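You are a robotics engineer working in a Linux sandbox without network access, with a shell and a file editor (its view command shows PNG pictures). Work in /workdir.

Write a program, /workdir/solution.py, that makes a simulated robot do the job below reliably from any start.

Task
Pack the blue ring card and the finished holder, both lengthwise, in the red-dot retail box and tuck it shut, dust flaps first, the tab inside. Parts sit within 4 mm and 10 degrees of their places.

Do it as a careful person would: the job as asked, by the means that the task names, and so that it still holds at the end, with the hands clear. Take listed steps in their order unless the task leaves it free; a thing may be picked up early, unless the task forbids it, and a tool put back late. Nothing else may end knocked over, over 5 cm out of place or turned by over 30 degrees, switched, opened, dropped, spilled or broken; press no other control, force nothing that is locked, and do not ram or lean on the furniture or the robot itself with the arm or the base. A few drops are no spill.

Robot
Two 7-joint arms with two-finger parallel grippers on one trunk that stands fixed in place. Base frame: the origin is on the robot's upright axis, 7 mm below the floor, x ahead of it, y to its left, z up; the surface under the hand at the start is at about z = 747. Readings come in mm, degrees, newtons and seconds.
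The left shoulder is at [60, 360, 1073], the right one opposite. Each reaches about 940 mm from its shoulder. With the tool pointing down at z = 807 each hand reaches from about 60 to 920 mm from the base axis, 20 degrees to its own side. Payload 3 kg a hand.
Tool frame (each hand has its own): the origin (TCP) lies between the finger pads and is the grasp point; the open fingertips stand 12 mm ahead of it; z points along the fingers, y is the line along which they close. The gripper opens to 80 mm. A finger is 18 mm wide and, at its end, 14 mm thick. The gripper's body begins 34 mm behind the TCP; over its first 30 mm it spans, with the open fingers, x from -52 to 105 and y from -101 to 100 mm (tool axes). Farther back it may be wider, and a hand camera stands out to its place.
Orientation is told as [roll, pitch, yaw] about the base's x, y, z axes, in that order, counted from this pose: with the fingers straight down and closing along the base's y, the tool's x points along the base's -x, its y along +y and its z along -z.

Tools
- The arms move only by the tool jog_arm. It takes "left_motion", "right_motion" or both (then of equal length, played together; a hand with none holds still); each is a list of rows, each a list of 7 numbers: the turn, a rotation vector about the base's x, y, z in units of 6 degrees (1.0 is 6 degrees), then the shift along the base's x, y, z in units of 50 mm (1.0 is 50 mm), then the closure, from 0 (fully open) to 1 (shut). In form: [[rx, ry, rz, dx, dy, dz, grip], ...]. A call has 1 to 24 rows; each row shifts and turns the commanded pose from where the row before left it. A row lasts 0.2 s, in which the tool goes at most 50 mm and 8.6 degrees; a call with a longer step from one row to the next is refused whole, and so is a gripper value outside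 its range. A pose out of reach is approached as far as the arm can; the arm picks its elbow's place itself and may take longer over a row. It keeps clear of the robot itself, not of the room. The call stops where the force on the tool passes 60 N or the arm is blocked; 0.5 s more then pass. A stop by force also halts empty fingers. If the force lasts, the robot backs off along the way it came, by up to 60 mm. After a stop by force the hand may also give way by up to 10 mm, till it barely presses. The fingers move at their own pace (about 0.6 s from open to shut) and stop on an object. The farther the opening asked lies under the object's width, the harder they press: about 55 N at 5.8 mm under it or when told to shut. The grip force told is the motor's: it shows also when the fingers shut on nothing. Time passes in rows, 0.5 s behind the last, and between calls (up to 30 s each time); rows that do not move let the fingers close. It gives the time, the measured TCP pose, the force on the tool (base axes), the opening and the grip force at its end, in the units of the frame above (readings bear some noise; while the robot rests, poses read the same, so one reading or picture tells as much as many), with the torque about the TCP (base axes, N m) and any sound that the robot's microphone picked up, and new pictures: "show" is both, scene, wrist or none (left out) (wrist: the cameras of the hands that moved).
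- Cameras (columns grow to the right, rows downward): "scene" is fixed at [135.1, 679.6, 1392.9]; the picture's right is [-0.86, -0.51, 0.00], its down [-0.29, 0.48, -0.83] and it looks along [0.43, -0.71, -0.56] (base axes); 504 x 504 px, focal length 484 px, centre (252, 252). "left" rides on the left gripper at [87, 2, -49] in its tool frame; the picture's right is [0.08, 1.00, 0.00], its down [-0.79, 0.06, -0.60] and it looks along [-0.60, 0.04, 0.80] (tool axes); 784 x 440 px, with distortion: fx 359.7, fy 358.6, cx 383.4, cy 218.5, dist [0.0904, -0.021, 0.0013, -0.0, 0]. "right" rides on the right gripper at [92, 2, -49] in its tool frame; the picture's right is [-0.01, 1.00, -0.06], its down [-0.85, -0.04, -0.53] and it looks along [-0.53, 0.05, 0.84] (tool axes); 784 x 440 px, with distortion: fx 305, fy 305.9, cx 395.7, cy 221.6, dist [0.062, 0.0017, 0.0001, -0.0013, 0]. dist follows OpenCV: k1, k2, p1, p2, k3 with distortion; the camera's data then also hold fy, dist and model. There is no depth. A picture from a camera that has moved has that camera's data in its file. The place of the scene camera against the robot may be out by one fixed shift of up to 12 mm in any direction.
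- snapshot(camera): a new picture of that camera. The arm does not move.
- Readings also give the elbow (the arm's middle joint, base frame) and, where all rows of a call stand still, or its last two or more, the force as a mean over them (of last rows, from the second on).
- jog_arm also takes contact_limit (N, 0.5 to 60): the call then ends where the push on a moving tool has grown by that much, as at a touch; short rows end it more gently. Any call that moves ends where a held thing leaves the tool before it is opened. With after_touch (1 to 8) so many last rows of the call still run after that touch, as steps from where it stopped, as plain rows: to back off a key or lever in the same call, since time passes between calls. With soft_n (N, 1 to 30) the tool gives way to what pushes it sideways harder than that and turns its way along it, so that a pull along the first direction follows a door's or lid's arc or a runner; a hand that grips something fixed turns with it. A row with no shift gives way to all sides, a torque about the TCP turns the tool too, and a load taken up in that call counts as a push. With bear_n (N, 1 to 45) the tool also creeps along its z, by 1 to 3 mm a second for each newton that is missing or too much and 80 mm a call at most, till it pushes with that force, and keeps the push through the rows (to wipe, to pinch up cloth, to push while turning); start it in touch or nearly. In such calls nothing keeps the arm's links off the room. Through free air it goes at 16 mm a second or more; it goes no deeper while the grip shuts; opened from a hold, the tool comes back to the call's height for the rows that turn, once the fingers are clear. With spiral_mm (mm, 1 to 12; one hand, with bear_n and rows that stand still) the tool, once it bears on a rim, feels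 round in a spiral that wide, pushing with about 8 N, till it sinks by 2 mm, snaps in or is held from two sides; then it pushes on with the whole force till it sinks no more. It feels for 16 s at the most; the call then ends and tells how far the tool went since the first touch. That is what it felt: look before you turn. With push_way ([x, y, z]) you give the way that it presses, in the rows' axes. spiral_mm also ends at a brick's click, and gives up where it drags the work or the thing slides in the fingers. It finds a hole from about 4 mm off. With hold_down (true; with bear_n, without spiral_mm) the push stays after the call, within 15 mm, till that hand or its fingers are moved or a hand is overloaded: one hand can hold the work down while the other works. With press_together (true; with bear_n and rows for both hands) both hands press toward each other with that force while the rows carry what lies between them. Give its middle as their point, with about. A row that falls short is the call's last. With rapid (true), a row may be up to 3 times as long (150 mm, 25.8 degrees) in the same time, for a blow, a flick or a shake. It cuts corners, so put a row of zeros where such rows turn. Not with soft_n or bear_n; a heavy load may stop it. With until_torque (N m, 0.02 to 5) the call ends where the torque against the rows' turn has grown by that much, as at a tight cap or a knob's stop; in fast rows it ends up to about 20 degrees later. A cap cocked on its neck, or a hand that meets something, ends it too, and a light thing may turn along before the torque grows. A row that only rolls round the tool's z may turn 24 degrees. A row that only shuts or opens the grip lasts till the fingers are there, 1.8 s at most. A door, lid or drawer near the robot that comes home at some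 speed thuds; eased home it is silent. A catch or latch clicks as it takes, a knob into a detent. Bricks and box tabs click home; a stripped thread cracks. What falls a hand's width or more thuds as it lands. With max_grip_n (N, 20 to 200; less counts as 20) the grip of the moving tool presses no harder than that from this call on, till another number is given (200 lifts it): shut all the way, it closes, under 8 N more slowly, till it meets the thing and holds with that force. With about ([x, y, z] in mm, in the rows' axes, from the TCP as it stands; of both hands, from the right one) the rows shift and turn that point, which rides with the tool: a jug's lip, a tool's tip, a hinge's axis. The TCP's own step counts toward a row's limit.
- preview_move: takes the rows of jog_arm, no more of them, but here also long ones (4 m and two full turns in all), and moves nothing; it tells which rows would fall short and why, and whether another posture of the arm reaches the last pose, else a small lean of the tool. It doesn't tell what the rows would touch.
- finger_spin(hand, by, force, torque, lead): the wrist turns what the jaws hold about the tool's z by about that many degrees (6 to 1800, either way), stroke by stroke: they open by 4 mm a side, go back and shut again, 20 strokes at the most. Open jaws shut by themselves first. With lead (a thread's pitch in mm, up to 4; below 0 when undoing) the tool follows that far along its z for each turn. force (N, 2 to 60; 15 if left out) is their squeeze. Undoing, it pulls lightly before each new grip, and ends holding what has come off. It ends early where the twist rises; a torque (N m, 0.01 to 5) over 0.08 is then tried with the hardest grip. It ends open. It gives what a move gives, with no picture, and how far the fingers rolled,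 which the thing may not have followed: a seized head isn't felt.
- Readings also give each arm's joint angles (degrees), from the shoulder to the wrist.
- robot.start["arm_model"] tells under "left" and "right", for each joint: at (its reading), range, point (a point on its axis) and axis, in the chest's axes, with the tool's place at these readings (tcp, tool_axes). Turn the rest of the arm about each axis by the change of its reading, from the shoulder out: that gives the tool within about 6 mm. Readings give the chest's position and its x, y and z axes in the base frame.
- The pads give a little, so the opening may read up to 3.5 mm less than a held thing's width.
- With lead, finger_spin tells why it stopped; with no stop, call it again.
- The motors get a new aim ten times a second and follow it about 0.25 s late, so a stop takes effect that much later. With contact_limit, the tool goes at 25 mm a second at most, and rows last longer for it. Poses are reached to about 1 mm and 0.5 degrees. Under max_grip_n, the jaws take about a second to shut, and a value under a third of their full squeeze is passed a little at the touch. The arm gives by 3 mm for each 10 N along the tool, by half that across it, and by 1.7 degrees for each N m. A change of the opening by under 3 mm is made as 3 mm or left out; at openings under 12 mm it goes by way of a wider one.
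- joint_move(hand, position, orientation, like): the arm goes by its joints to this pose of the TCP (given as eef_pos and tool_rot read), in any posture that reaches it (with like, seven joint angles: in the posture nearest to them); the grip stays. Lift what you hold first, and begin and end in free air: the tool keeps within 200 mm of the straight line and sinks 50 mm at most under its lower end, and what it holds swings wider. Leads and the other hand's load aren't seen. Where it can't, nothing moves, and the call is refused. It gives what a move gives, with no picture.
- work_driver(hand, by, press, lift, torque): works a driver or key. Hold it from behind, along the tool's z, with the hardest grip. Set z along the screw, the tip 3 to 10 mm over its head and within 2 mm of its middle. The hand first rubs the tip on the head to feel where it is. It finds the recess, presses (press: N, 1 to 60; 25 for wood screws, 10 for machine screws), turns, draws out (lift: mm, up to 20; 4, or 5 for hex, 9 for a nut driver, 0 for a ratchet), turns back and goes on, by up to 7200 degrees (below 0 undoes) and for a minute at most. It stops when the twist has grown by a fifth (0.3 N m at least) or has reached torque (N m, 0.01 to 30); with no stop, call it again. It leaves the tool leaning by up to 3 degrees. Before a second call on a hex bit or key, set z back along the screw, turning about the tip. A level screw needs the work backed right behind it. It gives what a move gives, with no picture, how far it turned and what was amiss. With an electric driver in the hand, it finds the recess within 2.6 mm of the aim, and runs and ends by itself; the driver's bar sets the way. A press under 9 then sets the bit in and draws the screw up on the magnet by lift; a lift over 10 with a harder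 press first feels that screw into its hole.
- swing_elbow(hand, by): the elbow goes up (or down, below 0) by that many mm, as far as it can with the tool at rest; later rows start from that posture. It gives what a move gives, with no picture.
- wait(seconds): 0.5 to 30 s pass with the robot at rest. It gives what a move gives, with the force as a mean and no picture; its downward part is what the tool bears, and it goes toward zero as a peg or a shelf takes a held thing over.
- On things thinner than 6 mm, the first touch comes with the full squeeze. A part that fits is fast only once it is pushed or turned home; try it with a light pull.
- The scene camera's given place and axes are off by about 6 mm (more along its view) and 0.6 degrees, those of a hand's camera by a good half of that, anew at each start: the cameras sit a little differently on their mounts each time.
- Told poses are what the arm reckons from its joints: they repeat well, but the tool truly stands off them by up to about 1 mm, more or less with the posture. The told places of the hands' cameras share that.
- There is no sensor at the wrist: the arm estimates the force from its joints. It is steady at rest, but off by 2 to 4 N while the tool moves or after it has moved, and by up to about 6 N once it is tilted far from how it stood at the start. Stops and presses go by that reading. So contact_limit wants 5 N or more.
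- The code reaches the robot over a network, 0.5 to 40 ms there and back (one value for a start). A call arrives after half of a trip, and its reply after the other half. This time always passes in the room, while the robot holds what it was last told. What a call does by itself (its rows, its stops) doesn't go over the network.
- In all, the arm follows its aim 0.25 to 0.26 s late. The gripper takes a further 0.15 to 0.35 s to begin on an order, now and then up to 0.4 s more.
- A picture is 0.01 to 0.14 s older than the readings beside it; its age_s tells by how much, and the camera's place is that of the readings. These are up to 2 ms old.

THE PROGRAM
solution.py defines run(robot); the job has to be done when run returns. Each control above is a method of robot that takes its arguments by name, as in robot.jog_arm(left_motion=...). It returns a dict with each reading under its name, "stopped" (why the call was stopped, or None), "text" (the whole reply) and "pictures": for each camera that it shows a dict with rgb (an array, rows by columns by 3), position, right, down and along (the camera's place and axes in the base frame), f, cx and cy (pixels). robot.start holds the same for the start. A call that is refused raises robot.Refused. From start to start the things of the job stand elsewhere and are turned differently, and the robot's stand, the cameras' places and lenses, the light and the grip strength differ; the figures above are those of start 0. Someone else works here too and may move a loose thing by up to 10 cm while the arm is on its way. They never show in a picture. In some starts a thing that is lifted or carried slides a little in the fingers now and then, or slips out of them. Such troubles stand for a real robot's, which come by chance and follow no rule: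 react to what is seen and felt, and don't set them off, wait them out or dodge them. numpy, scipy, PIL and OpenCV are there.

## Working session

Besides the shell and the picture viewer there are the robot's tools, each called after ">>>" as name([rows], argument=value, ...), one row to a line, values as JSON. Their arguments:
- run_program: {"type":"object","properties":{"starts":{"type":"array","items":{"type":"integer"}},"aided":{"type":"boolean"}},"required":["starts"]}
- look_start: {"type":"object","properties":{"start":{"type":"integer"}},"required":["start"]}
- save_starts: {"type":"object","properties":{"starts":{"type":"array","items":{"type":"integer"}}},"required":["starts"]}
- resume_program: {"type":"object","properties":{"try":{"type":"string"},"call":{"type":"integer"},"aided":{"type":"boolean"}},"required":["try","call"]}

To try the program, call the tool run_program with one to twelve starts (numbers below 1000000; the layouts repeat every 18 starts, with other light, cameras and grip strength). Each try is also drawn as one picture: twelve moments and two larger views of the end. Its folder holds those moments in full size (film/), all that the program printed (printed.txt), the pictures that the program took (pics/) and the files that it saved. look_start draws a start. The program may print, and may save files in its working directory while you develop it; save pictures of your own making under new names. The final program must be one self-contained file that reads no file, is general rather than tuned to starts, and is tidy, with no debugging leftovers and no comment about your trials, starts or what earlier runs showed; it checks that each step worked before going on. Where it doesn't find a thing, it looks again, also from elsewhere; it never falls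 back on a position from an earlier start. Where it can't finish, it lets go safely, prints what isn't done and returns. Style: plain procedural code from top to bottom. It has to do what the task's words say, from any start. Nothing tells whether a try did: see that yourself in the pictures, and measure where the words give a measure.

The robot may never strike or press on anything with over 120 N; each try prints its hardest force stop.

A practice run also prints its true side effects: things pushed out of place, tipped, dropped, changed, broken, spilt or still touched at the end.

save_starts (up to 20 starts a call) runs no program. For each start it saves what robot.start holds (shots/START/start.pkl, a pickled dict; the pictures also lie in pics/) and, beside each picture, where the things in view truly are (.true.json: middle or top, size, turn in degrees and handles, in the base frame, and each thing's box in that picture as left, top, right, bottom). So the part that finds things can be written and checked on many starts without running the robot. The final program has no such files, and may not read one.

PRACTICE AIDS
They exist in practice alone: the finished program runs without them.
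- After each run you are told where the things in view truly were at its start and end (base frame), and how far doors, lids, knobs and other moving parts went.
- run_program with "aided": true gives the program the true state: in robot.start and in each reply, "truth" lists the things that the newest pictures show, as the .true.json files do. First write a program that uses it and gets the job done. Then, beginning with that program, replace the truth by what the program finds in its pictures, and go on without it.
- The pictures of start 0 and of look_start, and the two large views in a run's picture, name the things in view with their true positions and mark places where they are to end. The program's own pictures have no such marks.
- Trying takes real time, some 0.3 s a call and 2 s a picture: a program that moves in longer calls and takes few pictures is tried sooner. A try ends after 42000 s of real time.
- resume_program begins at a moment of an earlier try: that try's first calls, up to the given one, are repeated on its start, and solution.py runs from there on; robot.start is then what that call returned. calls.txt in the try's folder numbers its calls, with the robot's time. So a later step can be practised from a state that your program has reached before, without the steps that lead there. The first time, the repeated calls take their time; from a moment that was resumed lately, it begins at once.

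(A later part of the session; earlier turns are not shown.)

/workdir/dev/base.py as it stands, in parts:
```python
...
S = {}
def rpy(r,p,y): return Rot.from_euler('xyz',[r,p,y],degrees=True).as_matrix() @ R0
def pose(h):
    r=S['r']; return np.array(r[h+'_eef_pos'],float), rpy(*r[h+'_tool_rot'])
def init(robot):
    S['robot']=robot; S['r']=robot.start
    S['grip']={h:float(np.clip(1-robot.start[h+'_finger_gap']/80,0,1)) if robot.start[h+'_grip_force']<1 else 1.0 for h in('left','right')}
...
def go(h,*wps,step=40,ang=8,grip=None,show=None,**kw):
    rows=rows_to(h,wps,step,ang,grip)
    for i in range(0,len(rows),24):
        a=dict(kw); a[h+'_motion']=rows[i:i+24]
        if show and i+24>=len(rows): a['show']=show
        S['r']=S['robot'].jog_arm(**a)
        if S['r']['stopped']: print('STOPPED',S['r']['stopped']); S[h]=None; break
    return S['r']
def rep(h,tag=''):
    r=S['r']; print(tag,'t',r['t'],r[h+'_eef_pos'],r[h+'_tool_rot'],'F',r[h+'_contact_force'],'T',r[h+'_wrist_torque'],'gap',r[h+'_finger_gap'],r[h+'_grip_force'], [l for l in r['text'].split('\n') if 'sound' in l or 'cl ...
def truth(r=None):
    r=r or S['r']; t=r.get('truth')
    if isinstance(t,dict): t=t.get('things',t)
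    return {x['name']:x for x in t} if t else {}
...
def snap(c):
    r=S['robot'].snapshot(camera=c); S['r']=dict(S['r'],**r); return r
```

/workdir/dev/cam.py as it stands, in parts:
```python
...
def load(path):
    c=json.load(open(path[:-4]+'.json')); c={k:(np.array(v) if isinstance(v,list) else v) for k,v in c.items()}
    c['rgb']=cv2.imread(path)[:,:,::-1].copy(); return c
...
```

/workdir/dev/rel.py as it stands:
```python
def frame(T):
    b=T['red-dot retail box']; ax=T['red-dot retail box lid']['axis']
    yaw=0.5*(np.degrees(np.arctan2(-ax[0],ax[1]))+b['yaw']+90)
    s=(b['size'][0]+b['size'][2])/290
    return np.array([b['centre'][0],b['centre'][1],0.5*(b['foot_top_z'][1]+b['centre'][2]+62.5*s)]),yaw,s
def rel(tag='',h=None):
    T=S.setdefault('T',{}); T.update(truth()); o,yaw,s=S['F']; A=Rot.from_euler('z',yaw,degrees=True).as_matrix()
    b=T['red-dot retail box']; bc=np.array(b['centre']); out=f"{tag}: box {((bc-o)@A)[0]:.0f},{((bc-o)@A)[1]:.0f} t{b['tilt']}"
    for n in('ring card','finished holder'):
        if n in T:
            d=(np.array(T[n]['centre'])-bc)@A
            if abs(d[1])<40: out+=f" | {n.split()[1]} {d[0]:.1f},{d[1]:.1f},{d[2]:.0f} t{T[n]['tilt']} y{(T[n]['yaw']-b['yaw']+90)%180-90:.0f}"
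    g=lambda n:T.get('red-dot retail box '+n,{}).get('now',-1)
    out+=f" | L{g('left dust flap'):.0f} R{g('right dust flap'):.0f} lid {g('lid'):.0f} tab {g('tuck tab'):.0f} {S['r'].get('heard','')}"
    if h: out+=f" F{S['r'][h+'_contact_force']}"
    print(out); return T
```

```bash
cd /workdir && cat dev/cam.py dev/mont.py dev/zoom.py; ls runs; ls shots/0 shots/0/pics; cat shots/0/pics/*left*.true.json | head -100
```

```text
import numpy as np, cv2, json
def load(path):
    c=json.load(open(path[:-4]+'.json')); c={k:(np.array(v) if isinstance(v,list) else v) for k,v in c.items()}
    c['rgb']=cv2.imread(path)[:,:,::-1].copy(); return c
def KD(c): return np.array([[c['f'],0,c['cx']],[0,c.get('fy',c['f']),c['cy']],[0,0,1.]]),np.array(c.get('dist',np.zeros(5)),float)
def proj(c,P):
    P=np.asarray(P,float); d=P-c['position']; z=d@c['along']; x=d@c['right']/z; y=d@c['down']/z
    k1,k2,p1,p2,k3=KD(c)[1]; r=x*x+y*y; g=1+r*(k1+r*(k2+r*k3))
    return np.stack([c['f']*(x*g+2*p1*x*y+p2*(r+2*x*x))+c['cx'],c.get('fy',c['f'])*(y*g+p1*(r+2*y*y)+2*p2*x*y)+c['cy']],-1)
def ray(c,uv):
    K,D=KD(c); n=cv2.undistortPoints(np.array(uv,float).reshape(-1,1,2),K,D).reshape(-1,2)
    return n[:,:1]*c['right']+n[:,1:]*c['down']+c['along']
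import sys,glob
from PIL import Image, ImageDraw
out=sys.argv[1]; cols=int(sys.argv[2]); fs=sys.argv[3:]
ims=[Image.open(f).convert('RGB') for f in fs]
w=max(i.width for i in ims); h=max(i.height for i in ims)
rows=(len(ims)+cols-1)//cols
W=Image.new('RGB',(w*cols,h*rows))
for k,(i,f) in enumerate(zip(ims,fs)):
    ImageDraw.Draw(i).text((4,4),'/'.join(f.split('/')[-3::2]),fill=(255,255,0))
    W.paste(i,((k%cols)*w,(k//cols)*h))
W.save(out)
import sys; sys.path.insert(0,'/workdir/dev')
from cam import *
# zoom.py out cols x,y,z half_mm size files...
out=sys.argv[1]; cols=int(sys.argv[2]); P=np.array([float(v) for v in sys.argv[3].split(',')]); half=float(sys.argv[4]); N=int(sys.argv[5]); T=[]
for f in sys.argv[6:]:
    c=load(f); uv=proj(c,P); h=half*c['f']/((P-c['position'])@c['along']); k=-2*h/N if 'scene' not in f else 2*h/N
    M=np.array([[k,0,uv[0]-k*N/2],[0,k,uv[1]-k*N/2]])
    im=cv2.warpAffine(c['rgb'],M,(N,N),flags=cv2.INTER_CUBIC|cv2.WARP_INVERSE_MAP)
    im=(255*(im/255.)**0.75).astype(np.uint8)
    cv2.putText(im,'/'.join(f.split('/')[-3::2])[:-4],(3,12),0,0.4,(255,255,0)); T.append(im)
while len(T)%cols: T.append(T[0]*0)
cv2.imwrite(out,np.vstack([np.hstack(T[i:i+cols]) for i in range(0,len(T),cols)])[:,:,::-1])
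002_start0
003_start0
004_start0
005_start0
006_start0
007_start0
008_start0
008_start1
008_start3
008_start7
008_start8
009_start7
shots/0:
pics
start.pkl

shots/0/pics:
000_left.json
000_left.png
000_left.true.json
000_right.json
000_right.png
000_right.true.json
000_scene.json
000_scene.png
000_scene.true.json
{"time_s": 0.0, "things": [{"name": "ring card", "centre": [456.0, -157.0, 808.0], "size": [154.0, 5.0, 98.0], "yaw": 90.0, "tilt": 0, "foot_top_z": [758.0, 857.0]}, {"name": "finished holder", "centre": [442.0, 237.0, 784.0], "size": [144.0, 55.0, 6.0], "yaw": -142.0, "tilt": 91, "foot_top_z": [752.0, 815.0], "box": [352, -5, 370, 16]}, {"name": "red-dot retail box right dust flap", "centre": [554.0, -35.0, 890.0], "handles": [[552.0, -37.0, 897.0]], "moves": "turns", "axis": [1.0, 0.01, 0.0], "pivot": [554.0, -35.0, 881.0], "now": 92.0, "shut_open": [0.0, 90.0]}, {"name": "red-dot retail box left dust flap", "centre": [553.0, 126.0, 890.0], "handles": [[551.0, 127.0, 897.0]], "moves": "turns", "axis": [-1.0, -0.01, 0.0], "pivot": [553.0, 126.0, 881.0], "now": 92.0, "shut_open": [0.0, 90.0], "box": [135, 84, 157, 107]}, {"name": "red-dot retail box tuck tab", "centre": [567.0, 45.0, 910.0], "handles": [[567.0, 45.0, 913.0]], "moves": "turns", "axis": [0.01, -1.0, 0.0], "pivot": [568.0, 45.0, 904.0], "now": 20.0, "shut_open": [90.0, 22.0], "box": [-32, 110, 140, 129]}, {"name": "red-dot retail box lid", "centre": [567.0, 45.0, 893.0], "handles": [[568.0, 45.0, 900.0]], "moves": "turns", "axis": [-0.01, 1.0, 0.0], "pivot": [565.0, 45.0, 882.0], "now": 100.0, "shut_open": [0.0, 110.0], "box": [-32, 92, 158, 126]}, {"name": "red-dot retail box", "centre": [553.0, 45.0, 820.0], "size": [162.0, 25.0, 123.0], "yaw": -90.0, "tilt": 0, "foot_top_z": [758.0, 881.0], "box":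 [-34, 26, 204, 111]}, {"name": "packing pallet", "centre": [514.0, 45.0, 772.0], "size": [610.0, 315.0, 51.0], "yaw": -90.0, "tilt": 0, "foot_top_z": [747.0, 798.0], "box": [-35, -17, 442, 168]}, {"name": "blue-sealed box", "centre": [771.0, 473.0, 814.0], "size": [165.0, 25.0, 126.0], "yaw": -139.0, "tilt": 0, "foot_top_z": [751.0, 877.0], "box": [454, 191, 553, 333]}, {"name": "red-sealed box", "centre": [731.0, 515.0, 814.0], "size": [165.0, 25.0, 126.0], "yaw": -139.0, "tilt": 0, "foot_top_z": [751.0, 877.0], "box": [492, 165, 600, 320]}, {"name": "orange-sealed box", "centre": [807.0, 428.0, 814.0], "size": [165.0, 25.0, 126.0], "yaw": -139.0, "tilt": 0, "foot_top_z": [751.0, 877.0], "box": [418, 211, 505, 347]}, {"name": "green-sealed box", "centre": [694.0, 560.0, 814.0], "size": [165.0, 25.0, 126.0], "yaw": -139.0, "tilt": 0, "foot_top_z": [751.0, 877.0], "box": [537, 140, 656, 303]}]}
```

```bash
cd /workdir && python dev/mont.py /tmp/m.png 2 start0/pics/000_scene.png start0/pics/000_left.png start0/pics/000_right.png; ls runs/*/pics | head -120
```

```text
runs/002_start0/pics:
000_left.json
000_left.png
000_right.json
000_right.png
000_scene.json
000_scene.png
001_right.json
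001_right.png
003_left.json
003_left.png
003_scene.json
003_scene.png
004_left.json
004_left.png
005_left.json
005_left.png
006_left.json
006_left.png
006_scene.json
006_scene.png
007_left.json
007_left.png
007_scene.json
007_scene.png
008_left.json
008_left.png
009_left.json
009_left.png
009_scene.json
009_scene.png
010_left.json
010_left.png
010_scene.json
010_scene.png

runs/003_start0/pics:
000_left.json
000_left.png
000_right.json
000_right.png
000_scene.json
000_scene.png
002_left.json
002_left.png
003_left.json
003_left.png
004_left.json
004_left.png
004_scene.json
004_scene.png
012_left.json
012_left.png
012_scene.json
012_scene.png
013_left.json
013_left.png
013_scene.json
013_scene.png
014_scene.json
014_scene.png
022_scene.json
022_scene.png
023_left.json
023_left.png
023_scene.json
023_scene.png
036_left.json
036_left.png
036_scene.json
036_scene.png
045_left.json
045_left.png
045_scene.json
045_scene.png
046_left.json
046_left.png
046_scene.json
046_scene.png

runs/004_start0/pics:
000_left.json
000_left.png
000_right.json
000_right.png
000_scene.json
000_scene.png
013_right.json
013_right.png
013_scene.json
013_scene.png
018_right.json
018_right.png
022_right.json
022_right.png
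025_right.json
025_right.png
030_right.json
030_right.png
031_left.json
031_left.png
032_right.json
032_right.png

runs/005_start0/pics:
015_right.json
015_right.png
015_scene.json
015_scene.png
022_right.json
022_right.png
023_left.json
023_left.png
027_right.json
027_right.png
028_left.json
028_left.png
033_right.json
033_right.png
034_left.json
```

View /tmp/m.png

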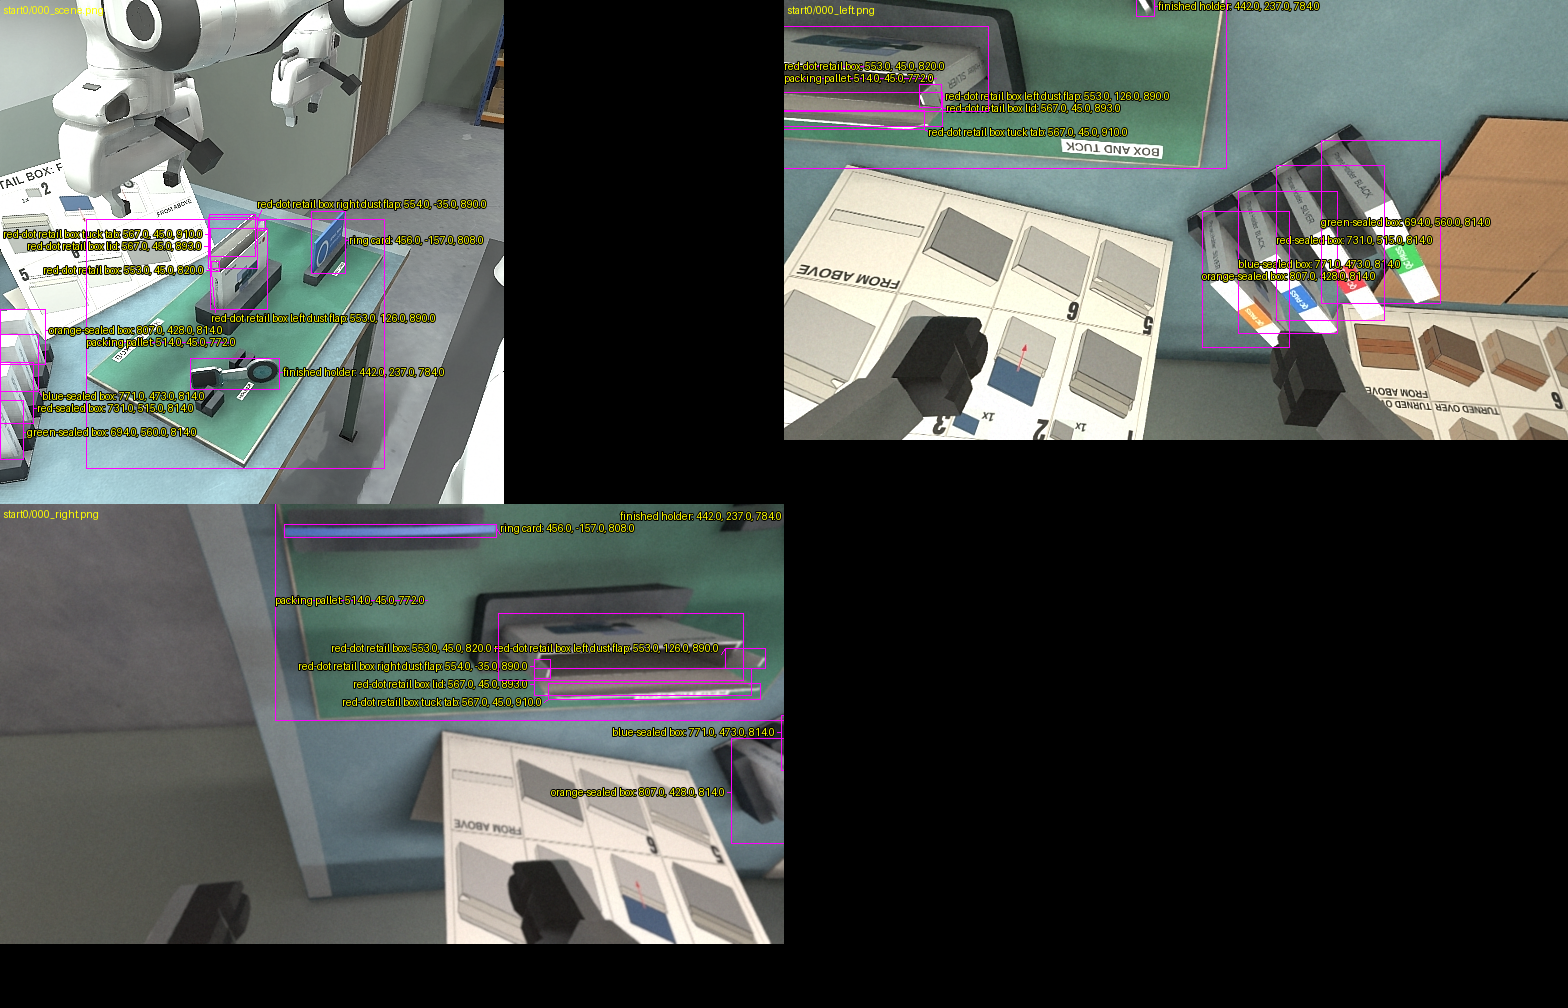

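```bash
cd /workdir && cat > dev/e8.py <<'EOF'
def view(h,tag,*wps,**kw):
    if wps: go(h,*wps,**kw)
    r=snap(h); c=dict(r['pictures'][h]); c.pop('rgb')
    S.setdefault('log',[]).append(dict(tag=tag,hand=h,cam=c,rgb=r['pictures'][h]['rgb'],truth=dict(S.setdefault('T',{}),**truth()),**{k:v for k,v in S['r'].items() if k.endswith(('eef_pos','tool_rot','finger_gap'))}))
    S['T'].update(truth())
def tuck(o,yaw,s,ex=0,ez=0,verbose=False):
    A=Rot.from_euler('z',yaw,degrees=True).as_matrix(); W=lambda x,y,z:o+A@[x,y,z]
    R=rpy(0,0,yaw-90)
    E=lambda x,z:(W(x+25+ex,5,z+11.8+ez),R)
    T=rel('lid up')
    a0=T['red-dot retail box lid']['now']; b0=T['red-dot retail box tuck tab']['now']
    def edge(a,b):
        a,g=np.radians(a),np.radians(a-b); C=s*np.array([11.8-22.4*np.cos(a),0.5+22.4*np.sin(a)]); u=np.array([-np.cos(g),np.sin(g)])
        return C+12.5*s*u+[5.5*s,0] if g>0 else C+7*s*u
    e=edge(a0,b0)
    go('left',E(e[0],50),E(e[0],e[1]+3),step=8)
    for a,b in ((a0,b0),(a0-2,55),(85,85),(78,102),(68,113),(55,116),(43,117),(32,117),(25,114),(19,109)):
        go('left',E(*edge(a,b)),step=1.5)
        if verbose: rel((a,b),'left')
    rel('in','left')
    go('left',E(-15,3),step=0.7); T=rel('released')
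    go('left',E(-15,25),step=8)
    for x in (-70,30): view('left','tucked',(W(x,0,70),R))
    if T['red-dot retail box lid']['now']<32:
        go('left',E(2,45),E(2,12),step=8)
        for z in (2,0,-2):
            go('left',E(2,z),step=2); rel(z,'left')
    go('left',E(-5,50),step=8); rel('off')
def run(robot):
    init(robot)
    T=truth(); S['T']=T
    go('left',((400,200,1100),rpy(0,20,0))); go('right',((400,-200,1100),rpy(0,20,0)))
    view('left','over'); view('right','over'); T=S['T']
    S['F']=o,yaw,s=frame(T); A=Rot.from_euler('z',yaw,degrees=True).as_matrix()
    W=lambda x,y,z:o+A@[x,y,z]
    go('left',(W(-100,300,200),rpy(0,0,-45)))
    R=rpy(0,0,yaw+90)
    go('right',(W(-80,-20,150),R))
    for x in (-90,-20,50): view('right','box0',(W(x,-20,80),R),grip=0.3)
    go('right',(W(-6,0,80),R),(W(-6,0,50),R),grip=1)
    go('right',(W(-6,0,26),R),(W(8,0,24),R),(W(24,0,21),R),(W(32,0,17),R),(W(32,0,12),R),*[(W(32,0,12),R)]*4,step=6); rel('lid pressed','right')
    go('right',(W(20,0,25),R),(W(0,0,40),R),(W(0,0,80),R),step=10); T=rel('lid free')
    for x in (50,-20,-90): view('right','box1',(W(x,-20,80),R),grip=0.3)
    S['F']=o,yaw,s=frame(T)
    c=T['ring card']; R=rpy(0,0,c['yaw']); c=np.array(c['centre'])+[0,0,50*s]
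    for x in (-60,60): view('right','card',(c+[x,-10,100],R))
    go('right',(c+[0,0,100],R),(c+[0,0,30],R),grip=0.6); view('right','card')
    T=rel('card'); c=T['ring card']; R=rpy(0,0,c['yaw']); c=np.array(c['centre'])+[0,0,50*s]
    go('right',(c+[0,0,30],R),(c+[0,0,2],R),step=15)
    go('right',(c+[0,0,2],R),grip=1,max_grip_n=40); view('right','cardgrip')
    go('right',(c+[0,0,40],R),(c+[0,0,175],R),step=20)
    R=rpy(0,0,yaw+90); cx=6.5*s
    go('right',(W(cx-3,0,150),R),(W(cx-3,0,128),R),step=25); view('right','cardheld')
    view('left','cardheld',(W(-150,110,70),rpy(0,-20,yaw-25)),grip=0)
    go('right',(W(cx-3,0,70),R),(W(cx,0,45),R),(W(cx,0,31),R),(W(cx,0,31),R),step=10); rel('card held','right')
    go('right',*[(W(cx,0,31),R)]*8,grip=1-12.5/80); rel('open')
    go('right',(W(cx,0,80),R)); view('right','cardin')
    go('right',(W(-100,-300,200),rpy(0,0,45))); T=rel('off')
    def hp(T):
        y=T['finished holder']['yaw']; y=(y+270)%360-270; u=np.array([np.cos(np.radians(y)),np.sin(np.radians(y)),0])
        h=np.array(T['finished holder']['centre'])+39*s*u; h[2]=o[2]-(125-56)*s
        return h,y
    view('left','holder0',(W(-150,190,70),rpy(0,0,yaw)),grip=0.3)
    view('left','holder0',(W(-105,240,70),rpy(0,0,yaw-90)))
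    h,y=hp(T); flip=180 if y<-180 else 0; R=rpy(0,0,y+flip)
    for k in (-60,60): view('left','holder1',(h+[0,0,110]+k*R[:,1],R))
    go('left',(h+[0,0,110],R),(h+[0,0,40],R),grip=0.6); view('left','holder1')
    h,y=hp(rel('holder')); R=rpy(0,0,y+flip)
    go('left',(h+[0,0,40],R),(h+[0,0,0],R),step=15)
    go('left',(h+[0,0,0],R),grip=1,max_grip_n=50); view('left','holdergrip')
    go('left',(h+[0,0,40],R),(h+[0,0,185],R),step=20)
    R=rpy(0,0,yaw-90+flip); hx=-0.7
    go('left',(W(-3,-39*s,115),R),(W(-3,-39*s,90),R),step=25); view('left','holderheld')
    view('right','holderheld',(W(-150,-130,60),rpy(0,-20,yaw+25)),grip=0)
    go('left',(W(-3,-39*s,40),R),(W(hx,-39*s,25),R),(W(hx,-39*s,25),R),step=10); rel('holder held','left')
    go('left',*[(W(hx,-39*s,25),R)]*8,grip=1-12.5/80); rel('open')
    go('left',(W(hx,-39*s,80),R),step=20)
    go('right',(W(-50,-330,150),rpy(0,0,90)))
    R=rpy(0,0,yaw-90)
    for x in (-90,0,50): view('left','box2',(W(x,20,80),R),grip=0.3)
    R=rpy(0,0,yaw)
    P=lambda x,y,z:(W(x,y,z+12),R)
    go('left',P(0,105,60),grip=1)
    for k in (1,-1):
        e=82.5*s
        go('left',P(-2,k*(e+23),50),P(-2,k*(e+23),8),step=30)
        go('left',P(-2,k*(e-3),8),P(-2,k*(e-9),3),P(-1,k*(e-19),2),*[P(-1,k*(e-19),-1)]*5,step=6)
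        go('left',P(-2,k*(e-19),50),step=20)
    rel('flaps')
    R=rpy(0,0,yaw-90)
    E=lambda x,z:(W(x+25,5,z+11.8),R)
    go('left',E(-5,60),grip=1-50/80)
    C=A@Rot.from_euler('x',60,degrees=True).as_matrix()@rpy(0,0,90)
    go('right',(W(0,-e-60,60),C),(W(0,-e-35,-5),C),grip=1-45/80); view('right','cage')
    go('right',(W(0,-e-1,-22),C),step=10); rep('right','cage')
    go('right',*[(W(0,-e-1,-22),C)]*4,grip=1-(25*s+1)/80); rel('caged','right'); print((pose('right')[0]-o)@A,S['r']['right_finger_gap'],S['r']['right_grip_force'])
    go('left',E(-5,18),E(-30,18),E(9-50,18),E(9-50,18),step=5); rel('lid pushed')
    go('left',E(-30,18),E(-30,55),step=8)
    for x in (-70,0,60): view('left','box3',(W(x,10,70),R))
    view('right','cage')
    tuck(o,yaw,s,verbose=True)
    for x in (-70,30): view('left','shut',(W(x,0,70),R))
    go('right',*[(W(0,-e-1,-22),C)]*4,grip=1-45/80)
    go('right',(W(0,-e-35,-5),C),(W(0,-e-80,80),C),step=15); rel('end')
    pickle.dump(S['log'],open('views.pkl','wb'))
    print(' '*1800)
EOF
cat dev/base.py dev/rel.py dev/e8.py > solution.py
```

```text
(no output)
```

>>> run_program(starts=[0,7], aided=true)

```text
start 0: the program ran to its end; ended at 137 s after 113 calls; force stops 0; side effects: none; picture: runs/010_start0/film.png
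truly, at the start (base frame, mm): ring card middle [456.0, -157.0, 808.0], turned 90.0 degrees; finished holder middle [442.0, 237.0, 784.0], turned -142.0 degrees; red-dot retail box right dust flap middle [554.0, -35.0, 890.0], turned to 92.0 degrees (shut 0.0, open 90.0); red-dot retail box left dust flap middle [553.0, 126.0, 890.0], turned to 92.0 degrees (shut 0.0, open 90.0); red-dot retail box tuck tab middle [567.0, 45.0, 910.0], turned to 20.0 degrees (shut 90.0, open 22.0); red-dot retail box lid middle [567.0, 45.0, 893.0], turned to 100.0 degrees (shut 0.0, open 110.0); red-dot retail box middle [553.0, 45.0, 820.0], turned -90.0 degrees; packing pallet middle [514.0, 45.0, 772.0], turned -90.0 degrees; blue-sealed box middle [771.0, 473.0, 814.0], turned -139.0 degrees; red-sealed box middle [731.0, 515.0, 814.0], turned -139.0 degrees; orange-sealed box middle [807.0, 428.0, 814.0], turned -139.0 degrees; green-sealed box middle [694.0, 560.0, 814.0], turned -139.0 degrees
truly, at the end (base frame, mm): ring card middle [559.0, 44.0, 811.0], turned 90.0 degrees; red-dot retail box tuck tab middle [551.0, 45.0, 905.0], turned to 32.4 degrees (shut 90.0, open 22.0); red-dot retail box lid middle [561.0, 45.0, 892.0], turned to 65.3 degrees (shut 0.0, open 110.0); red-dot retail box left dust flap middle [554.0, 119.0, 887.0], turned to 41.6 degrees (shut 0.0, open 90.0); red-dot retail box right dust flap middle [554.0, -29.0, 887.0], turned to 41.5 degrees (shut 0.0, open 90.0); red-dot retail box middle [553.0, 45.0, 820.0], turned -90.0 degrees; packing pallet middle [514.0, 45.0, 772.0], turned -90.0 degrees; retail box leaflet middle [845.0, 101.0, 879.0], turned -103.0 degrees
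truly, parts that move: red-dot retail box right dust flap turns from 0 (shut) to 90 (open) degrees: 92 at the start, -0 to 92 on the way, 41.5 at the end; red-dot retail box left dust flap turns from 0 (shut) to 90 (open) degrees: 92 at the start, -0 to 92 on the way, 41.6 at the end; red-dot retail box tuck tab turns from 90 (shut) to 22 (open) degrees: 20 at the start, -0 to 106.8 on the way, 32.4 at the end; red-dot retail box lid turns from 0 (shut) to 110 (open) degrees: 100 at the start, 25.8 to 175 on the way, 65.3 at the end
d 33 tab 101  F[-1.8, -0.3, 4.1]
(25, 114): box 1,-0 t0 | card 6.0,-1.0,-9 t0 y0 | holder -1.0,-4.0,-33 t91 y-1 | L20 R20 lid 33 tab 101  F[-1.3, 0.5, 7.1]
(19, 109): box 1,-0 t0 | card 6.0,-1.0,-9 t0 y0 | holder -1.0,-4.0,-33 t91 y-1 | L20 R20 lid 33 tab 101  F[-1.1, -1.1, 8.2]
in: box 1,-0 t0 | card 6.0,-1.0,-9 t0 y0 | holder -1.0,-4.0,-33 t91 y-1 | L20 R20 lid 33 tab 101  F[-1.1, -1.1, 8.2]
released: box 1,-0 t0 | card 6.0,-1.0,-9 t0 y0 | holder -1.0,-4.0,-33 t91 y-1 | L15 R15 lid 26 tab 76 thud
off: box 1,-0 t1 | card 6.0,-1.0,-9 t1 y0 | holder -1.0,-4.0,-33 t91 y-1 | L42 R41 lid 64 tab 33 
end: box 1,-0 t0 | card 6.0,-1.0,-9 t0 y0 | holder -1.0,-4.0,-33 t90 y0 | L42 R42 lid 65 tab 32

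start 7: the program ran to its end; ended at 138 s after 117 calls; force stops 0; side effects: none; picture: runs/010_start7/film.png
truly, at the start (base frame, mm): ring card middle [440.0, -191.0, 792.0], turned 89.0 degrees; finished holder middle [450.0, 192.0, 771.0], turned -91.0 degrees; red-dot retail box right dust flap middle [538.0, -77.0, 871.0], turned to 92.0 degrees (shut 0.0, open 90.0); red-dot retail box left dust flap middle [542.0, 78.0, 871.0], turned to 92.0 degrees (shut 0.0, open 90.0); red-dot retail box tuck tab middle [553.0, 0.0, 891.0], turned to 20.0 degrees (shut 90.0, open 22.0); red-dot retail box lid middle [553.0, 0.0, 874.0], turned to 100.0 degrees (shut 0.0, open 110.0); red-dot retail box middle [540.0, 0.0, 804.0], turned -91.0 degrees; packing pallet middle [502.0, 1.0, 758.0], turned -91.0 degrees; green-sealed box middle [653.0, 463.0, 801.0], turned -79.0 degrees
truly, at the end (base frame, mm): red-dot retail box lid middle [540.0, -1.0, 864.0], turned to -0.0 degrees (shut 0.0, open 110.0); red-dot retail box tuck tab middle [530.0, 0.0, 858.0], turned to 87.8 degrees (shut 90.0, open 22.0); red-dot retail box right dust flap middle [537.0, -69.0, 862.0], turned to 0.9 degrees (shut 0.0, open 90.0); red-dot retail box middle [540.0, 0.0, 804.0], turned -92.0 degrees; packing pallet middle [502.0, 1.0, 758.0], turned -91.0 degrees; retail box leaflet middle [826.0, 68.0, 866.0], turned -84.0 degrees
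truly, parts that move: red-dot retail box right dust flap turns from 0 (shut) to 90 (open) degrees: 92 at the start, -0 to 92 on the way, 0.9 at the end; red-dot retail box left dust flap turns from 0 (shut) to 90 (open) degrees: 92 at the start, -0 to 92 on the way, 10.6 at the end; red-dot retail box tuck tab turns from 90 (shut) to 22 (open) degrees: 20 at the start, -0 to 112.6 on the way, 87.8 at the end; red-dot retail box lid turns from 0 (shut) to 110 (open) degrees: 100 at the start, -0 to 175 on the way, -0 at the end
der -3.2,6.9,-32 t90 y-1 | L11 R11 lid 19 tab 102  F[1.5, -2.3, 1.7]
released: box 0,0 t0 | card 3.0,0.1,-9 t0 y-1 | holder -3.2,6.9,-32 t91 y-1 | L11 R11 lid 19 tab 101 
2: box 1,0 t0 | card 3.0,0.1,-9 t0 y-1 | holder -4.2,6.9,-32 t90 y-1 | L11 R1 lid -0 tab 88 thud F[1.3, 1.0, 2.6]
0: box 1,0 t0 | card 3.0,0.1,-9 t0 y-1 | holder -4.2,6.9,-32 t90 y-1 | L11 R1 lid -0 tab 88  F[0.6, 1.7, 6.6]
-2: box 1,-1 t0 | card 3.0,1.1,-9 t0 y-1 | holder -4.3,7.9,-32 t90 y-1 | L11 R1 lid -0 tab 88  F[-0.4, 2.8, 10.5]
off: box 1,0 t0 | card 2.0,0.1,-9 t0 y-1 | holder -4.2,6.9,-32 t91 y-1 | L11 R1 lid -0 tab 88 
end: box 1,0 t0 | card 2.0,0.1,-9 t0 y-1 | holder -4.2,6.9,-32 t91 y-1 | L11 R1 lid -0 tab 88
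```

```bash
cd /workdir; cat runs/010_start0/printed.txt | cut -c1-200; cat runs/010_start7/printed.txt | cut -c1-200; ls runs/010_start0
```

```text
lid pressed: box 2,-0 t3 | L92 R92 lid 175 tab -0  F[-0.6, -0.4, 4.3]
lid free: box -1,0 t0 | L92 R92 lid 139 tab 11 
card: box 0,0 t0 | L92 R92 lid 139 tab 11 
card held: box 0,0 t0 | card 6.0,-1.0,41 t0 y0 | L92 R92 lid 139 tab 11  F[0.4, -0.6, 1.0]
open: box 0,0 t0 | card 6.0,-0.0,-9 t0 y0 | L92 R92 lid 139 tab 11 
off: box 0,0 t0 | card 6.0,-0.0,-9 t0 y0 | L92 R92 lid 139 tab 11 
holder: box 0,0 t0 | card 6.0,-0.0,-9 t0 y0 | L92 R92 lid 139 tab 11 
holder held: box 0,0 t0 | card 6.0,-0.0,-9 t0 y0 | holder -1.0,-2.0,54 t90 y0 | L92 R92 lid 139 tab 11  F[0.3, -1.1, 0.0]
open: box 0,0 t0 | card 6.0,-0.0,-9 t0 y0 | holder -1.0,-4.0,-33 t90 y0 | L91 R91 lid 139 tab 12 thud
flaps: box 0,0 t0 | card 6.0,-1.0,-9 t0 y0 | holder -1.0,-4.0,-33 t90 y0 | L42 R41 lid 139 tab 12 
cage t 98.3 [551.2, -37.2, 859.9] [0.2, -60.1, 90.0] F [-2.6, -4.9, -2.8] T [0.33, 0.09, -0.34] gap 45.5 0.0 []
caged: box 0,0 t0 | card 6.0,-1.0,-9 t0 y0 | holder -1.0,-4.0,-33 t91 y0 | L42 R41 lid 138 tab 12  F[-1.3, -5.5, -2.0]
[ -1.11047586 -82.09547395 -21.3112069 ] 25.4 0.5
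lid pushed: box 0,0 t1 | card 6.0,-1.0,-9 t1 y0 | holder -1.0,-4.0,-33 t91 y0 | L42 R42 lid 79 tab 21 
lid up: box 0,0 t1 | card 6.0,-1.0,-9 t1 y0 | holder -1.0,-4.0,-33 t91 y0 | L42 R42 lid 98 tab 21 
(97.8, 21.3): box 0,0 t0 | card 6.0,-1.0,-9 t0 y0 | holder -1.0,-4.0,-33 t91 y0 | L42 R42 lid 106 tab 43  F[1.9, 0.1, 3.1]
(95.8, 55): box 1,-0 t0 | card 5.0,-1.0,-9 t0 y0 | holder -2.0,-4.0,-33 t91 y0 | L42 R42 lid 96 tab 64  F[0.7, 1.2, 1.5]
(85, 85): box 1,-0 t0 | card 6.0,-1.0,-9 t0 y0 | holder -1.0,-4.0,-33 t91 y-1 | L42 R42 lid 82 tab 88  F[-1.1, 1.5, 1.5]
(78, 102): box 1,-0 t0 | card 6.0,-1.0,-9 t0 y0 | holder -1.0,-4.0,-33 t91 y-1 | L42 R42 lid 73 tab 98 thud F[-0.2, 2.1, 4.0]
(68, 113): box 1,-0 t0 | card 6.0,-1.0,-9 t0 y0 | holder -1.0,-4.0,-33 t90 y-1 | L42 R42 lid 63 tab 104  F[-1.6, 0.6, 3.5]
(55, 116): box 1,-0 t0 | card 6.0,-1.0,-9 t0 y0 | holder -1.0,-4.0,-33 t90 y-1 | L36 R36 lid 49 tab 107  F[-1.2, -1.8, 2.1]
(43, 117): box 1,-0 t0 | card 6.0,-1.0,-9 t0 y0 | holder -1.0,-4.0,-33 t90 y-1 | L24 R24 lid 38 tab 102  F[-1.2, -1.9, 2.1]
(32, 117): box 1,-0 t0 | card 6.0,-1.0,-9 t0 y0 | holder -1.0,-4.0,-33 t91 y-1 | L20 R20 lid 33 tab 101  F[-1.8, -0.3, 4.1]
(25, 114): box 1,-0 t0 | card 6.0,-1.0,-9 t0 y0 | holder -1.0,-4.0,-33 t91 y-1 | L20 R20 lid 33 tab 101  F[-1.3, 0.5, 7.1]
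(19, 109): box 1,-0 t0 | card 6.0,-1.0,-9 t0 y0 | holder -1.0,-4.0,-33 t91 y-1 | L20 R20 lid 33 tab 101  F[-1.1, -1.1, 8.2]
in: box 1,-0 t0 | card 6.0,-1.0,-9 t0 y0 | holder -1.0,-4.0,-33 t91 y-1 | L20 R20 lid 33 tab 101  F[-1.1, -1.1, 8.2]
released: box 1,-0 t0 | card 6.0,-1.0,-9 t0 y0 | holder -1.0,-4.0,-33 t91 y-1 | L15 R15 lid 26 tab 76 thud
off: box 1,-0 t1 | card 6.0,-1.0,-9 t1 y0 | holder -1.0,-4.0,-33 t91 y-1 | L42 R41 lid 64 tab 33 
end: box 1,-0 t0 | card 6.0,-1.0,-9 t0 y0 | holder -1.0,-4.0,-33 t90 y0 | L42 R42 lid 65 tab 32 
                                                                                                                                                                                                        
lid pressed: box 1,0 t3 | L92 R92 lid 175 tab -0  F[1.7, 0.0, 2.5]
lid free: box -1,-0 t0 | L92 R92 lid 138 tab 11 
card: box 0,0 t0 | L92 R92 lid 138 tab 11 
card held: box 0,0 t0 | card 6.0,0.2,41 t0 y0 | L92 R92 lid 138 tab 11  F[2.5, -0.9, 0.6]
open: box 0,0 t0 | card 5.0,0.2,-9 t1 y0 | L92 R92 lid 138 tab 11 
off: box 0,0 t0 | card 6.0,0.2,-9 t1 y0 | L91 R91 lid 138 tab 12 
holder: box 0,0 t0 | card 5.0,0.2,-9 t1 y0 | L91 R91 lid 138 tab 12 
holder held: box 0,0 t0 | card 6.0,0.2,-9 t0 y0 | holder -1.0,-0.0,57 t89 y0 | L91 R91 lid 138 tab 12  F[0.8, -1.2, -0.1]
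open: box -0,1 t0 | card 6.0,-0.8,-9 t0 y1 | holder -0.2,7.0,-32 t91 y1 | L91 R91 lid 138 tab 12 thud
flaps: box -0,1 t0 | card 6.0,-0.8,-9 t0 y1 | holder -0.2,7.0,-32 t91 y1 | L42 R42 lid 137 tab 12 
cage t 94.9 [535.5, -77.6, 842.5] [0.0, -59.9, 88.6] F [1.6, -2.3, 0.9] T [0.09, 0.15, 0.24] gap 44.8 0.1 []
caged: box -0,1 t0 | card 6.0,-0.8,-9 t0 y1 | holder -0.2,7.0,-32 t91 y1 | L42 R42 lid 137 tab 12  F[2.5, -2.0, 0.8]
[ -1.2608337  -77.5517266  -20.42586207] 24.8 0.0
lid pushed: box -0,1 t0 | card 6.0,-0.8,-9 t0 y1 | holder -0.2,7.0,-32 t91 y1 | L42 R42 lid 82 tab 18 
lid up: box -0,1 t0 | card 6.0,-0.8,-9 t0 y1 | holder -0.2,7.0,-32 t91 y1 | L42 R42 lid 101 tab 18 
(100.7, 17.5): box -0,1 t0 | card 6.0,-0.8,-9 t0 y1 | holder -0.2,7.0,-32 t91 y1 | L42 R42 lid 112 tab 46  F[1.3, -1.3, 2.6]
(98.7, 55): box -0,1 t0 | card 6.0,-0.8,-9 t0 y1 | holder -0.2,7.0,-32 t90 y1 | L42 R42 lid 102 tab 68  F[2.0, -2.3, 3.3]
(85, 85): box 1,1 t0 | card 6.0,-0.8,-9 t1 y0 | holder -0.2,7.0,-32 t90 y1 | L42 R42 lid 84 tab 90 thud F[0.2, -1.8, 3.4]
(78, 102): box 1,1 t0 | card 6.0,-0.8,-9 t1 y0 | holder -0.2,7.0,-32 t90 y1 | L42 R42 lid 75 tab 102  F[-0.9, -0.5, 3.6]
(68, 113): box 1,1 t1 | card 6.0,-0.8,-9 t0 y0 | holder -0.2,7.0,-32 t90 y1 | L40 R40 lid 66 tab 109  F[-0.7, 0.1, 3.4]
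(55, 116): box 1,1 t1 | card 6.0,-0.8,-9 t1 y0 | holder -0.2,7.0,-32 t90 y1 | L38 R38 lid 50 tab 108  F[-1.5, -0.3, 3.0]
(43, 117): box 1,1 t0 | card 6.0,-0.8,-9 t0 y0 | holder -1.2,7.0,-32 t90 y1 | L31 R31 lid 44 tab 113  F[-1.0, -0.5, 3.5]
(32, 117): box 1,0 t0 | card 5.0,0.2,-9 t0 y-1 | holder -2.2,6.9,-32 t90 y0 | L17 R17 lid 29 tab 110  F[-0.1, -1.9, 1.2]
(25, 114): box 1,0 t1 | card 3.0,0.1,-9 t0 y-1 | holder -3.2,6.9,-32 t90 y-1 | L12 R12 lid 21 tab 103  F[0.3, -1.2, 0.7]
(19, 109): box 1,0 t0 | card 3.0,0.1,-8 t0 y-1 | holder -3.2,6.9,-32 t90 y-1 | L11 R11 lid 19 tab 102  F[1.5, -2.3, 1.7]
in: box 1,0 t0 | card 3.0,0.1,-8 t0 y-1 | holder -3.2,6.9,-32 t90 y-1 | L11 R11 lid 19 tab 102  F[1.5, -2.3, 1.7]
released: box 0,0 t0 | card 3.0,0.1,-9 t0 y-1 | holder -3.2,6.9,-32 t91 y-1 | L11 R11 lid 19 tab 101 
2: box 1,0 t0 | card 3.0,0.1,-9 t0 y-1 | holder -4.2,6.9,-32 t90 y-1 | L11 R1 lid -0 tab 88 thud F[1.3, 1.0, 2.6]
0: box 1,0 t0 | card 3.0,0.1,-9 t0 y-1 | holder -4.2,6.9,-32 t90 y-1 | L11 R1 lid -0 tab 88  F[0.6, 1.7, 6.6]
-2: box 1,-1 t0 | card 3.0,1.1,-9 t0 y-1 | holder -4.3,7.9,-32 t90 y-1 | L11 R1 lid -0 tab 88  F[-0.4, 2.8, 10.5]
off: box 1,0 t0 | card 2.0,0.1,-9 t0 y-1 | holder -4.2,6.9,-32 t91 y-1 | L11 R1 lid -0 tab 88 
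end: box 1,0 t0 | card 2.0,0.1,-9 t0 y-1 | holder -4.2,6.9,-32 t91 y-1 | L11 R1 lid -0 tab 88 
                                                                                                                                                                                                        
calls.txt
film
film.png
pics
printed.txt
solution.py
views.pkl
```

```bash
cd /workdir && cut -c1-150 runs/010_start7/calls.txt | sed -n 44,100p
```

```text
44 48.6 s snapshot
45 49.8 s jog_arm
46 49.8 s snapshot
47 50.9 s jog_arm
48 50.9 s snapshot
49 52.4 s jog_arm
50 52.4 s snapshot
51 53.7 s jog_arm
52 55.0 s jog_arm
53 55.0 s snapshot
54 57.6 s jog_arm
55 60.1 s jog_arm
56 60.1 s snapshot
57 61.8 s jog_arm
58 61.8 s snapshot
59 64.0 s jog_arm
60 66.3 s jog_arm
61 67.4 s jog_arm
62 69.8 s jog_arm
63 70.9 s jog_arm
64 70.9 s snapshot
65 72.0 s jog_arm
66 72.1 s snapshot
67 73.0 s jog_arm
68 73.0 s snapshot
69 76.0 s jog_arm
70 77.1 s jog_arm
71 80.5 s jog_arm
72 81.6 s jog_arm
73 83.7 s jog_arm
74 87.0 s jog_arm
75 88.1 s jog_arm
76 91.0 s jog_arm
77 93.5 s jog_arm
78 93.5 s snapshot
79 94.9 s jog_arm
80 96.8 s jog_arm
81 100.9 s jog_arm
82 102.8 s jog_arm
83 103.7 s jog_arm
84 103.8 s snapshot
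85 104.7 s jog_arm
86 104.7 s snapshot
87 105.6 s jog_arm
88 105.6 s snapshot
89 105.6 s snapshot
90 107.2 s jog_arm
91 108.1 s jog_arm
92 109.8 s jog_arm
93 111.9 s jog_arm
94 113.0 s jog_arm
95 114.1 s jog_arm
96 115.3 s jog_arm
97 116.4 s jog_arm
98 117.5 s jog_arm
99 118.4 s jog_arm
100 119.3 s jog_arm
```

View /workdir/runs/010_start7/film.png

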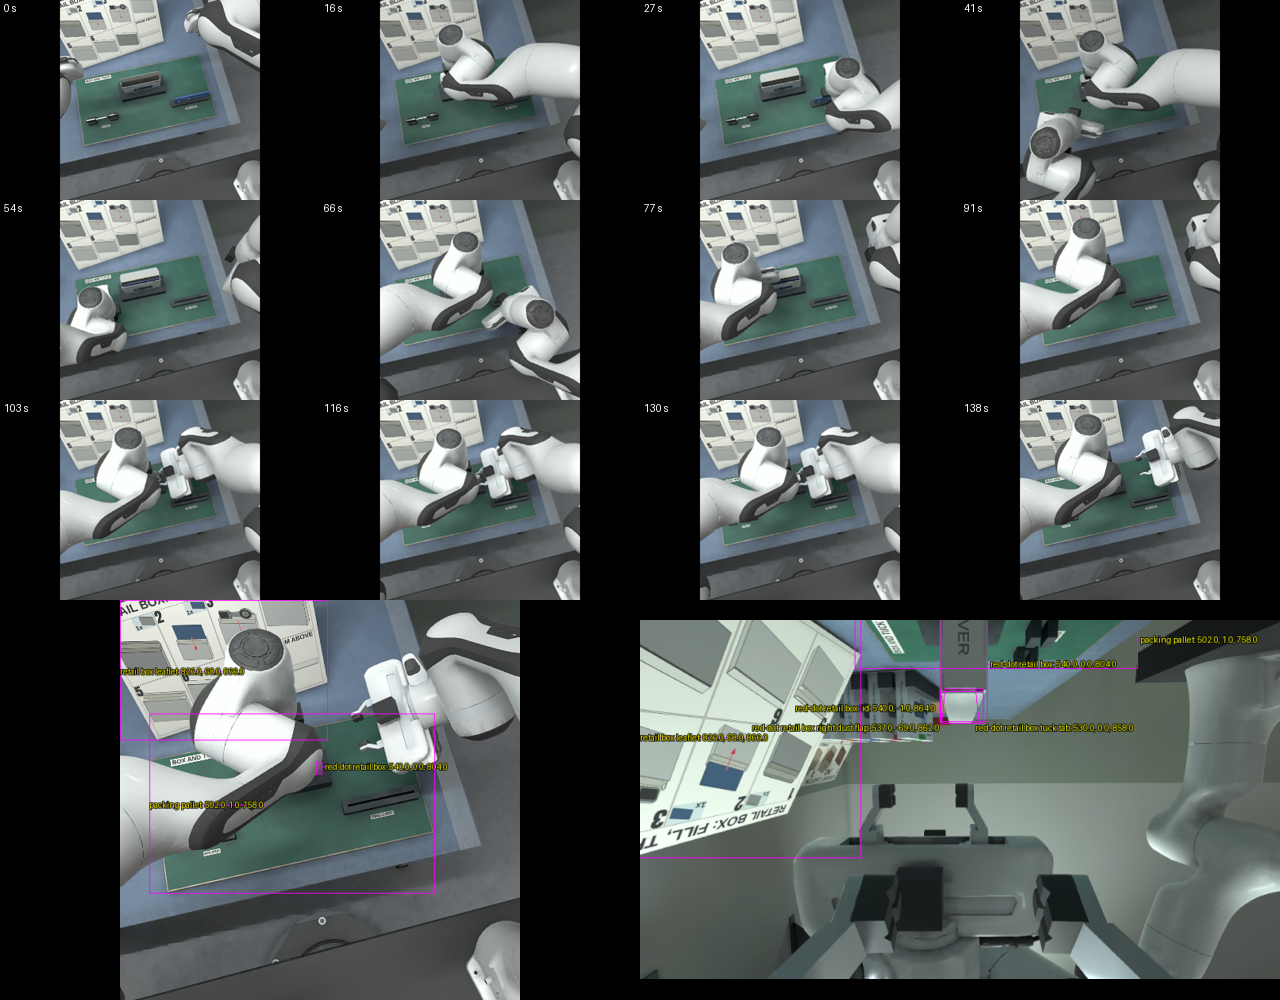

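```bash
cd /workdir
cat > dev/frames.py <<'EOF'
import pickle,json,glob,numpy as np
out={}
for k in range(18):
    T={}
    for f in glob.glob(f'/workdir/shots/{k}/pics/*.true.json'):
        T.update({x['name']:x for x in json.load(open(f))['things']})
    try:
        b=T['red-dot retail box']; ax=T['red-dot retail box lid']['axis']; p=T['packing pallet']
    except KeyError: print(k,'missing',list(T)); continue
    yaw=0.5*(np.degrees(np.arctan2(-ax[0],ax[1]))+b['yaw']+90); s=p['size'][0]/620
    out[k]=([b['centre'][0],b['centre'][1],round(0.5*(b['foot_top_z'][1]+b['centre'][2]+62.5*s),1)],round(float(yaw),2),round(s,4))
print(out)
open('/workdir/dev/table.py','w').write('TABLE='+repr(out)+'\n')
EOF
python dev/frames.py; grep -n snapshot runs/010_start0/calls.txt | sed -n 22,30p
cat > dev/e9.py <<'EOF'
def settle(h,p,R,**kw):
    go(h,(p,R),**kw)
    q,Q=pose(h); go(h,(S[h][0]+p-q,R@Q.T@S[h][1]))
def run(robot):
    init(robot); S['T']=truth()
    pl=pose('left')[0]
    o,yaw,s=min(TABLE.values(),key=lambda v:np.linalg.norm(np.array(v[0])+[20,5,72]-pl)); o=np.array(o); S['F']=o,yaw,s
    A=Rot.from_euler('z',yaw,degrees=True).as_matrix(); W=lambda x,y,z:o+A@[x,y,z]; e=82.5*s
    R=rpy(0,0,yaw-90)
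    E=lambda x,z:(W(x+25,TY,z+11.8),R)
    C=A@Rot.from_euler('x',60,degrees=True).as_matrix()@rpy(0,0,90)
    settle('right',W(0,-e+CY,-24),C,step=10); rel('at')
    go('right',*[S['right']]*4,grip=1-(25*s+3.5+GAP)/80)
    go('right',*[S['right']]*6,grip=1-(25*s+GAP)/80,max_grip_n=20); rel('caged','right'); print((pose('right')[0]-o)@A,S['r']['right_finger_gap'],S['r']['right_grip_force'])
    go('left',E(-5,18),E(-30,18),E(7-50,18),E(7-50,18),step=5); rel('lid pushed')
    go('left',E(-30,18),E(-30,55),step=8)
    T=rel('lid up')
    a0=T['red-dot retail box lid']['now']; b0=T['red-dot retail box tuck tab']['now']
    def edge(a,b):
        a,g=np.radians(a),np.radians(a-b); C=s*np.array([11.8-22.4*np.cos(a),0.5+22.4*np.sin(a)]); u=np.array([-np.cos(g),np.sin(g)])
        return C+12.5*s*u+[5.5*s,0] if g>0 else C+7*s*u+[BIAS,0]
    e0=edge(a0,b0)
    go('left',E(e0[0],50),E(e0[0],e0[1]+3),step=8)
    for a,b in ((a0,b0),(a0-2,55),(85,85),(78,102),(68,113),(55,116),(43,117),(32,117),(25,114),(19,109)):
        go('left',E(*edge(a,b)),step=1.5)
        rel((round(a),round(b)),'left')
    go('left',E(-15,3),step=0.7); T=rel('released')
    go('left',E(-15,25),step=8)
    if T['red-dot retail box lid']['now']<32:
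        go('left',E(2,25),E(2,12),step=8)
        for z in (2,0,-1):
            go('left',E(2,z),step=2); rel(z,'left')
    go('left',E(-5,50),step=8)
    go('right',*[S['right']]*4,grip=1-45/80)
    go('right',(W(0,-e-35,-5),C),(W(0,-e-80,80),C),step=15); rel('end')
    print(' '*1800+'.')
TY=-5;CY=4;GAP=-1;BIAS=1.5
EOF
cat dev/base.py dev/rel.py dev/table.py dev/e9.py > solution.py
```

```text
5 missing ['ring card', 'finished holder', 'red-dot retail box tuck tab', 'red-dot retail box lid', 'blue-sealed box', 'red-sealed box', 'orange-sealed box', 'green-sealed box', 'retail box leaflet', 'red-dot retail box', 'ribbed foam stand']
8 missing ['ring card', 'finished holder', 'red-dot retail box left dust flap', 'red-dot retail box right dust flap', 'red-dot retail box tuck tab', 'red-dot retail box lid', 'green-sealed box', 'red-sealed box', 'red-dot retail box', 'blue-sealed box', 'orange-sealed box', 'ribbed foam stand']
{0: ([553.0, 45.0, 881.2], 0.29, 0.9839), 1: ([524.0, 70.0, 864.1], -5.07, 0.9306), 2: ([534.0, -52.0, 885.7], -1.86, 0.9984), 3: ([484.0, -28.0, 870.1], 2.65, 0.9484), 4: ([572.0, -107.0, 882.9], -5.07, 0.9887), 6: ([572.0, -20.0, 870.1], 3.72, 0.9484), 7: ([540.0, 0.0, 863.0], -1.36, 0.9452), 9: ([533.0, 6.0, 864.9], 0.0, 0.9419), 10: ([532.0, -3.0, 880.9], 2.93, 0.9742), 11: ([583.0, 32.0, 877.2], 0.79, 0.9339), 12: ([485.0, 12.0, 866.4], 2.15, 0.9887), 13: ([599.0, 39.0, 864.0], 2.93, 0.9435), 14: ([527.0, 106.0, 868.8], 5.07, 0.9871), 15: ([466.0, 43.0, 873.1], -1.07, 0.9323), 16: ([552.0, 52.0, 876.2], 2.15, 0.95), 17: ([483.0, 32.0, 874.2], 6.17, 0.9339)}
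56:56 62.5 s snapshot
58:58 64.3 s snapshot
64:64 74.1 s snapshot
66:66 75.2 s snapshot
68:68 76.3 s snapshot
78:78 96.9 s snapshot
84:84 107.2 s snapshot
86:86 108.3 s snapshot
88:88 109.3 s snapshot
```

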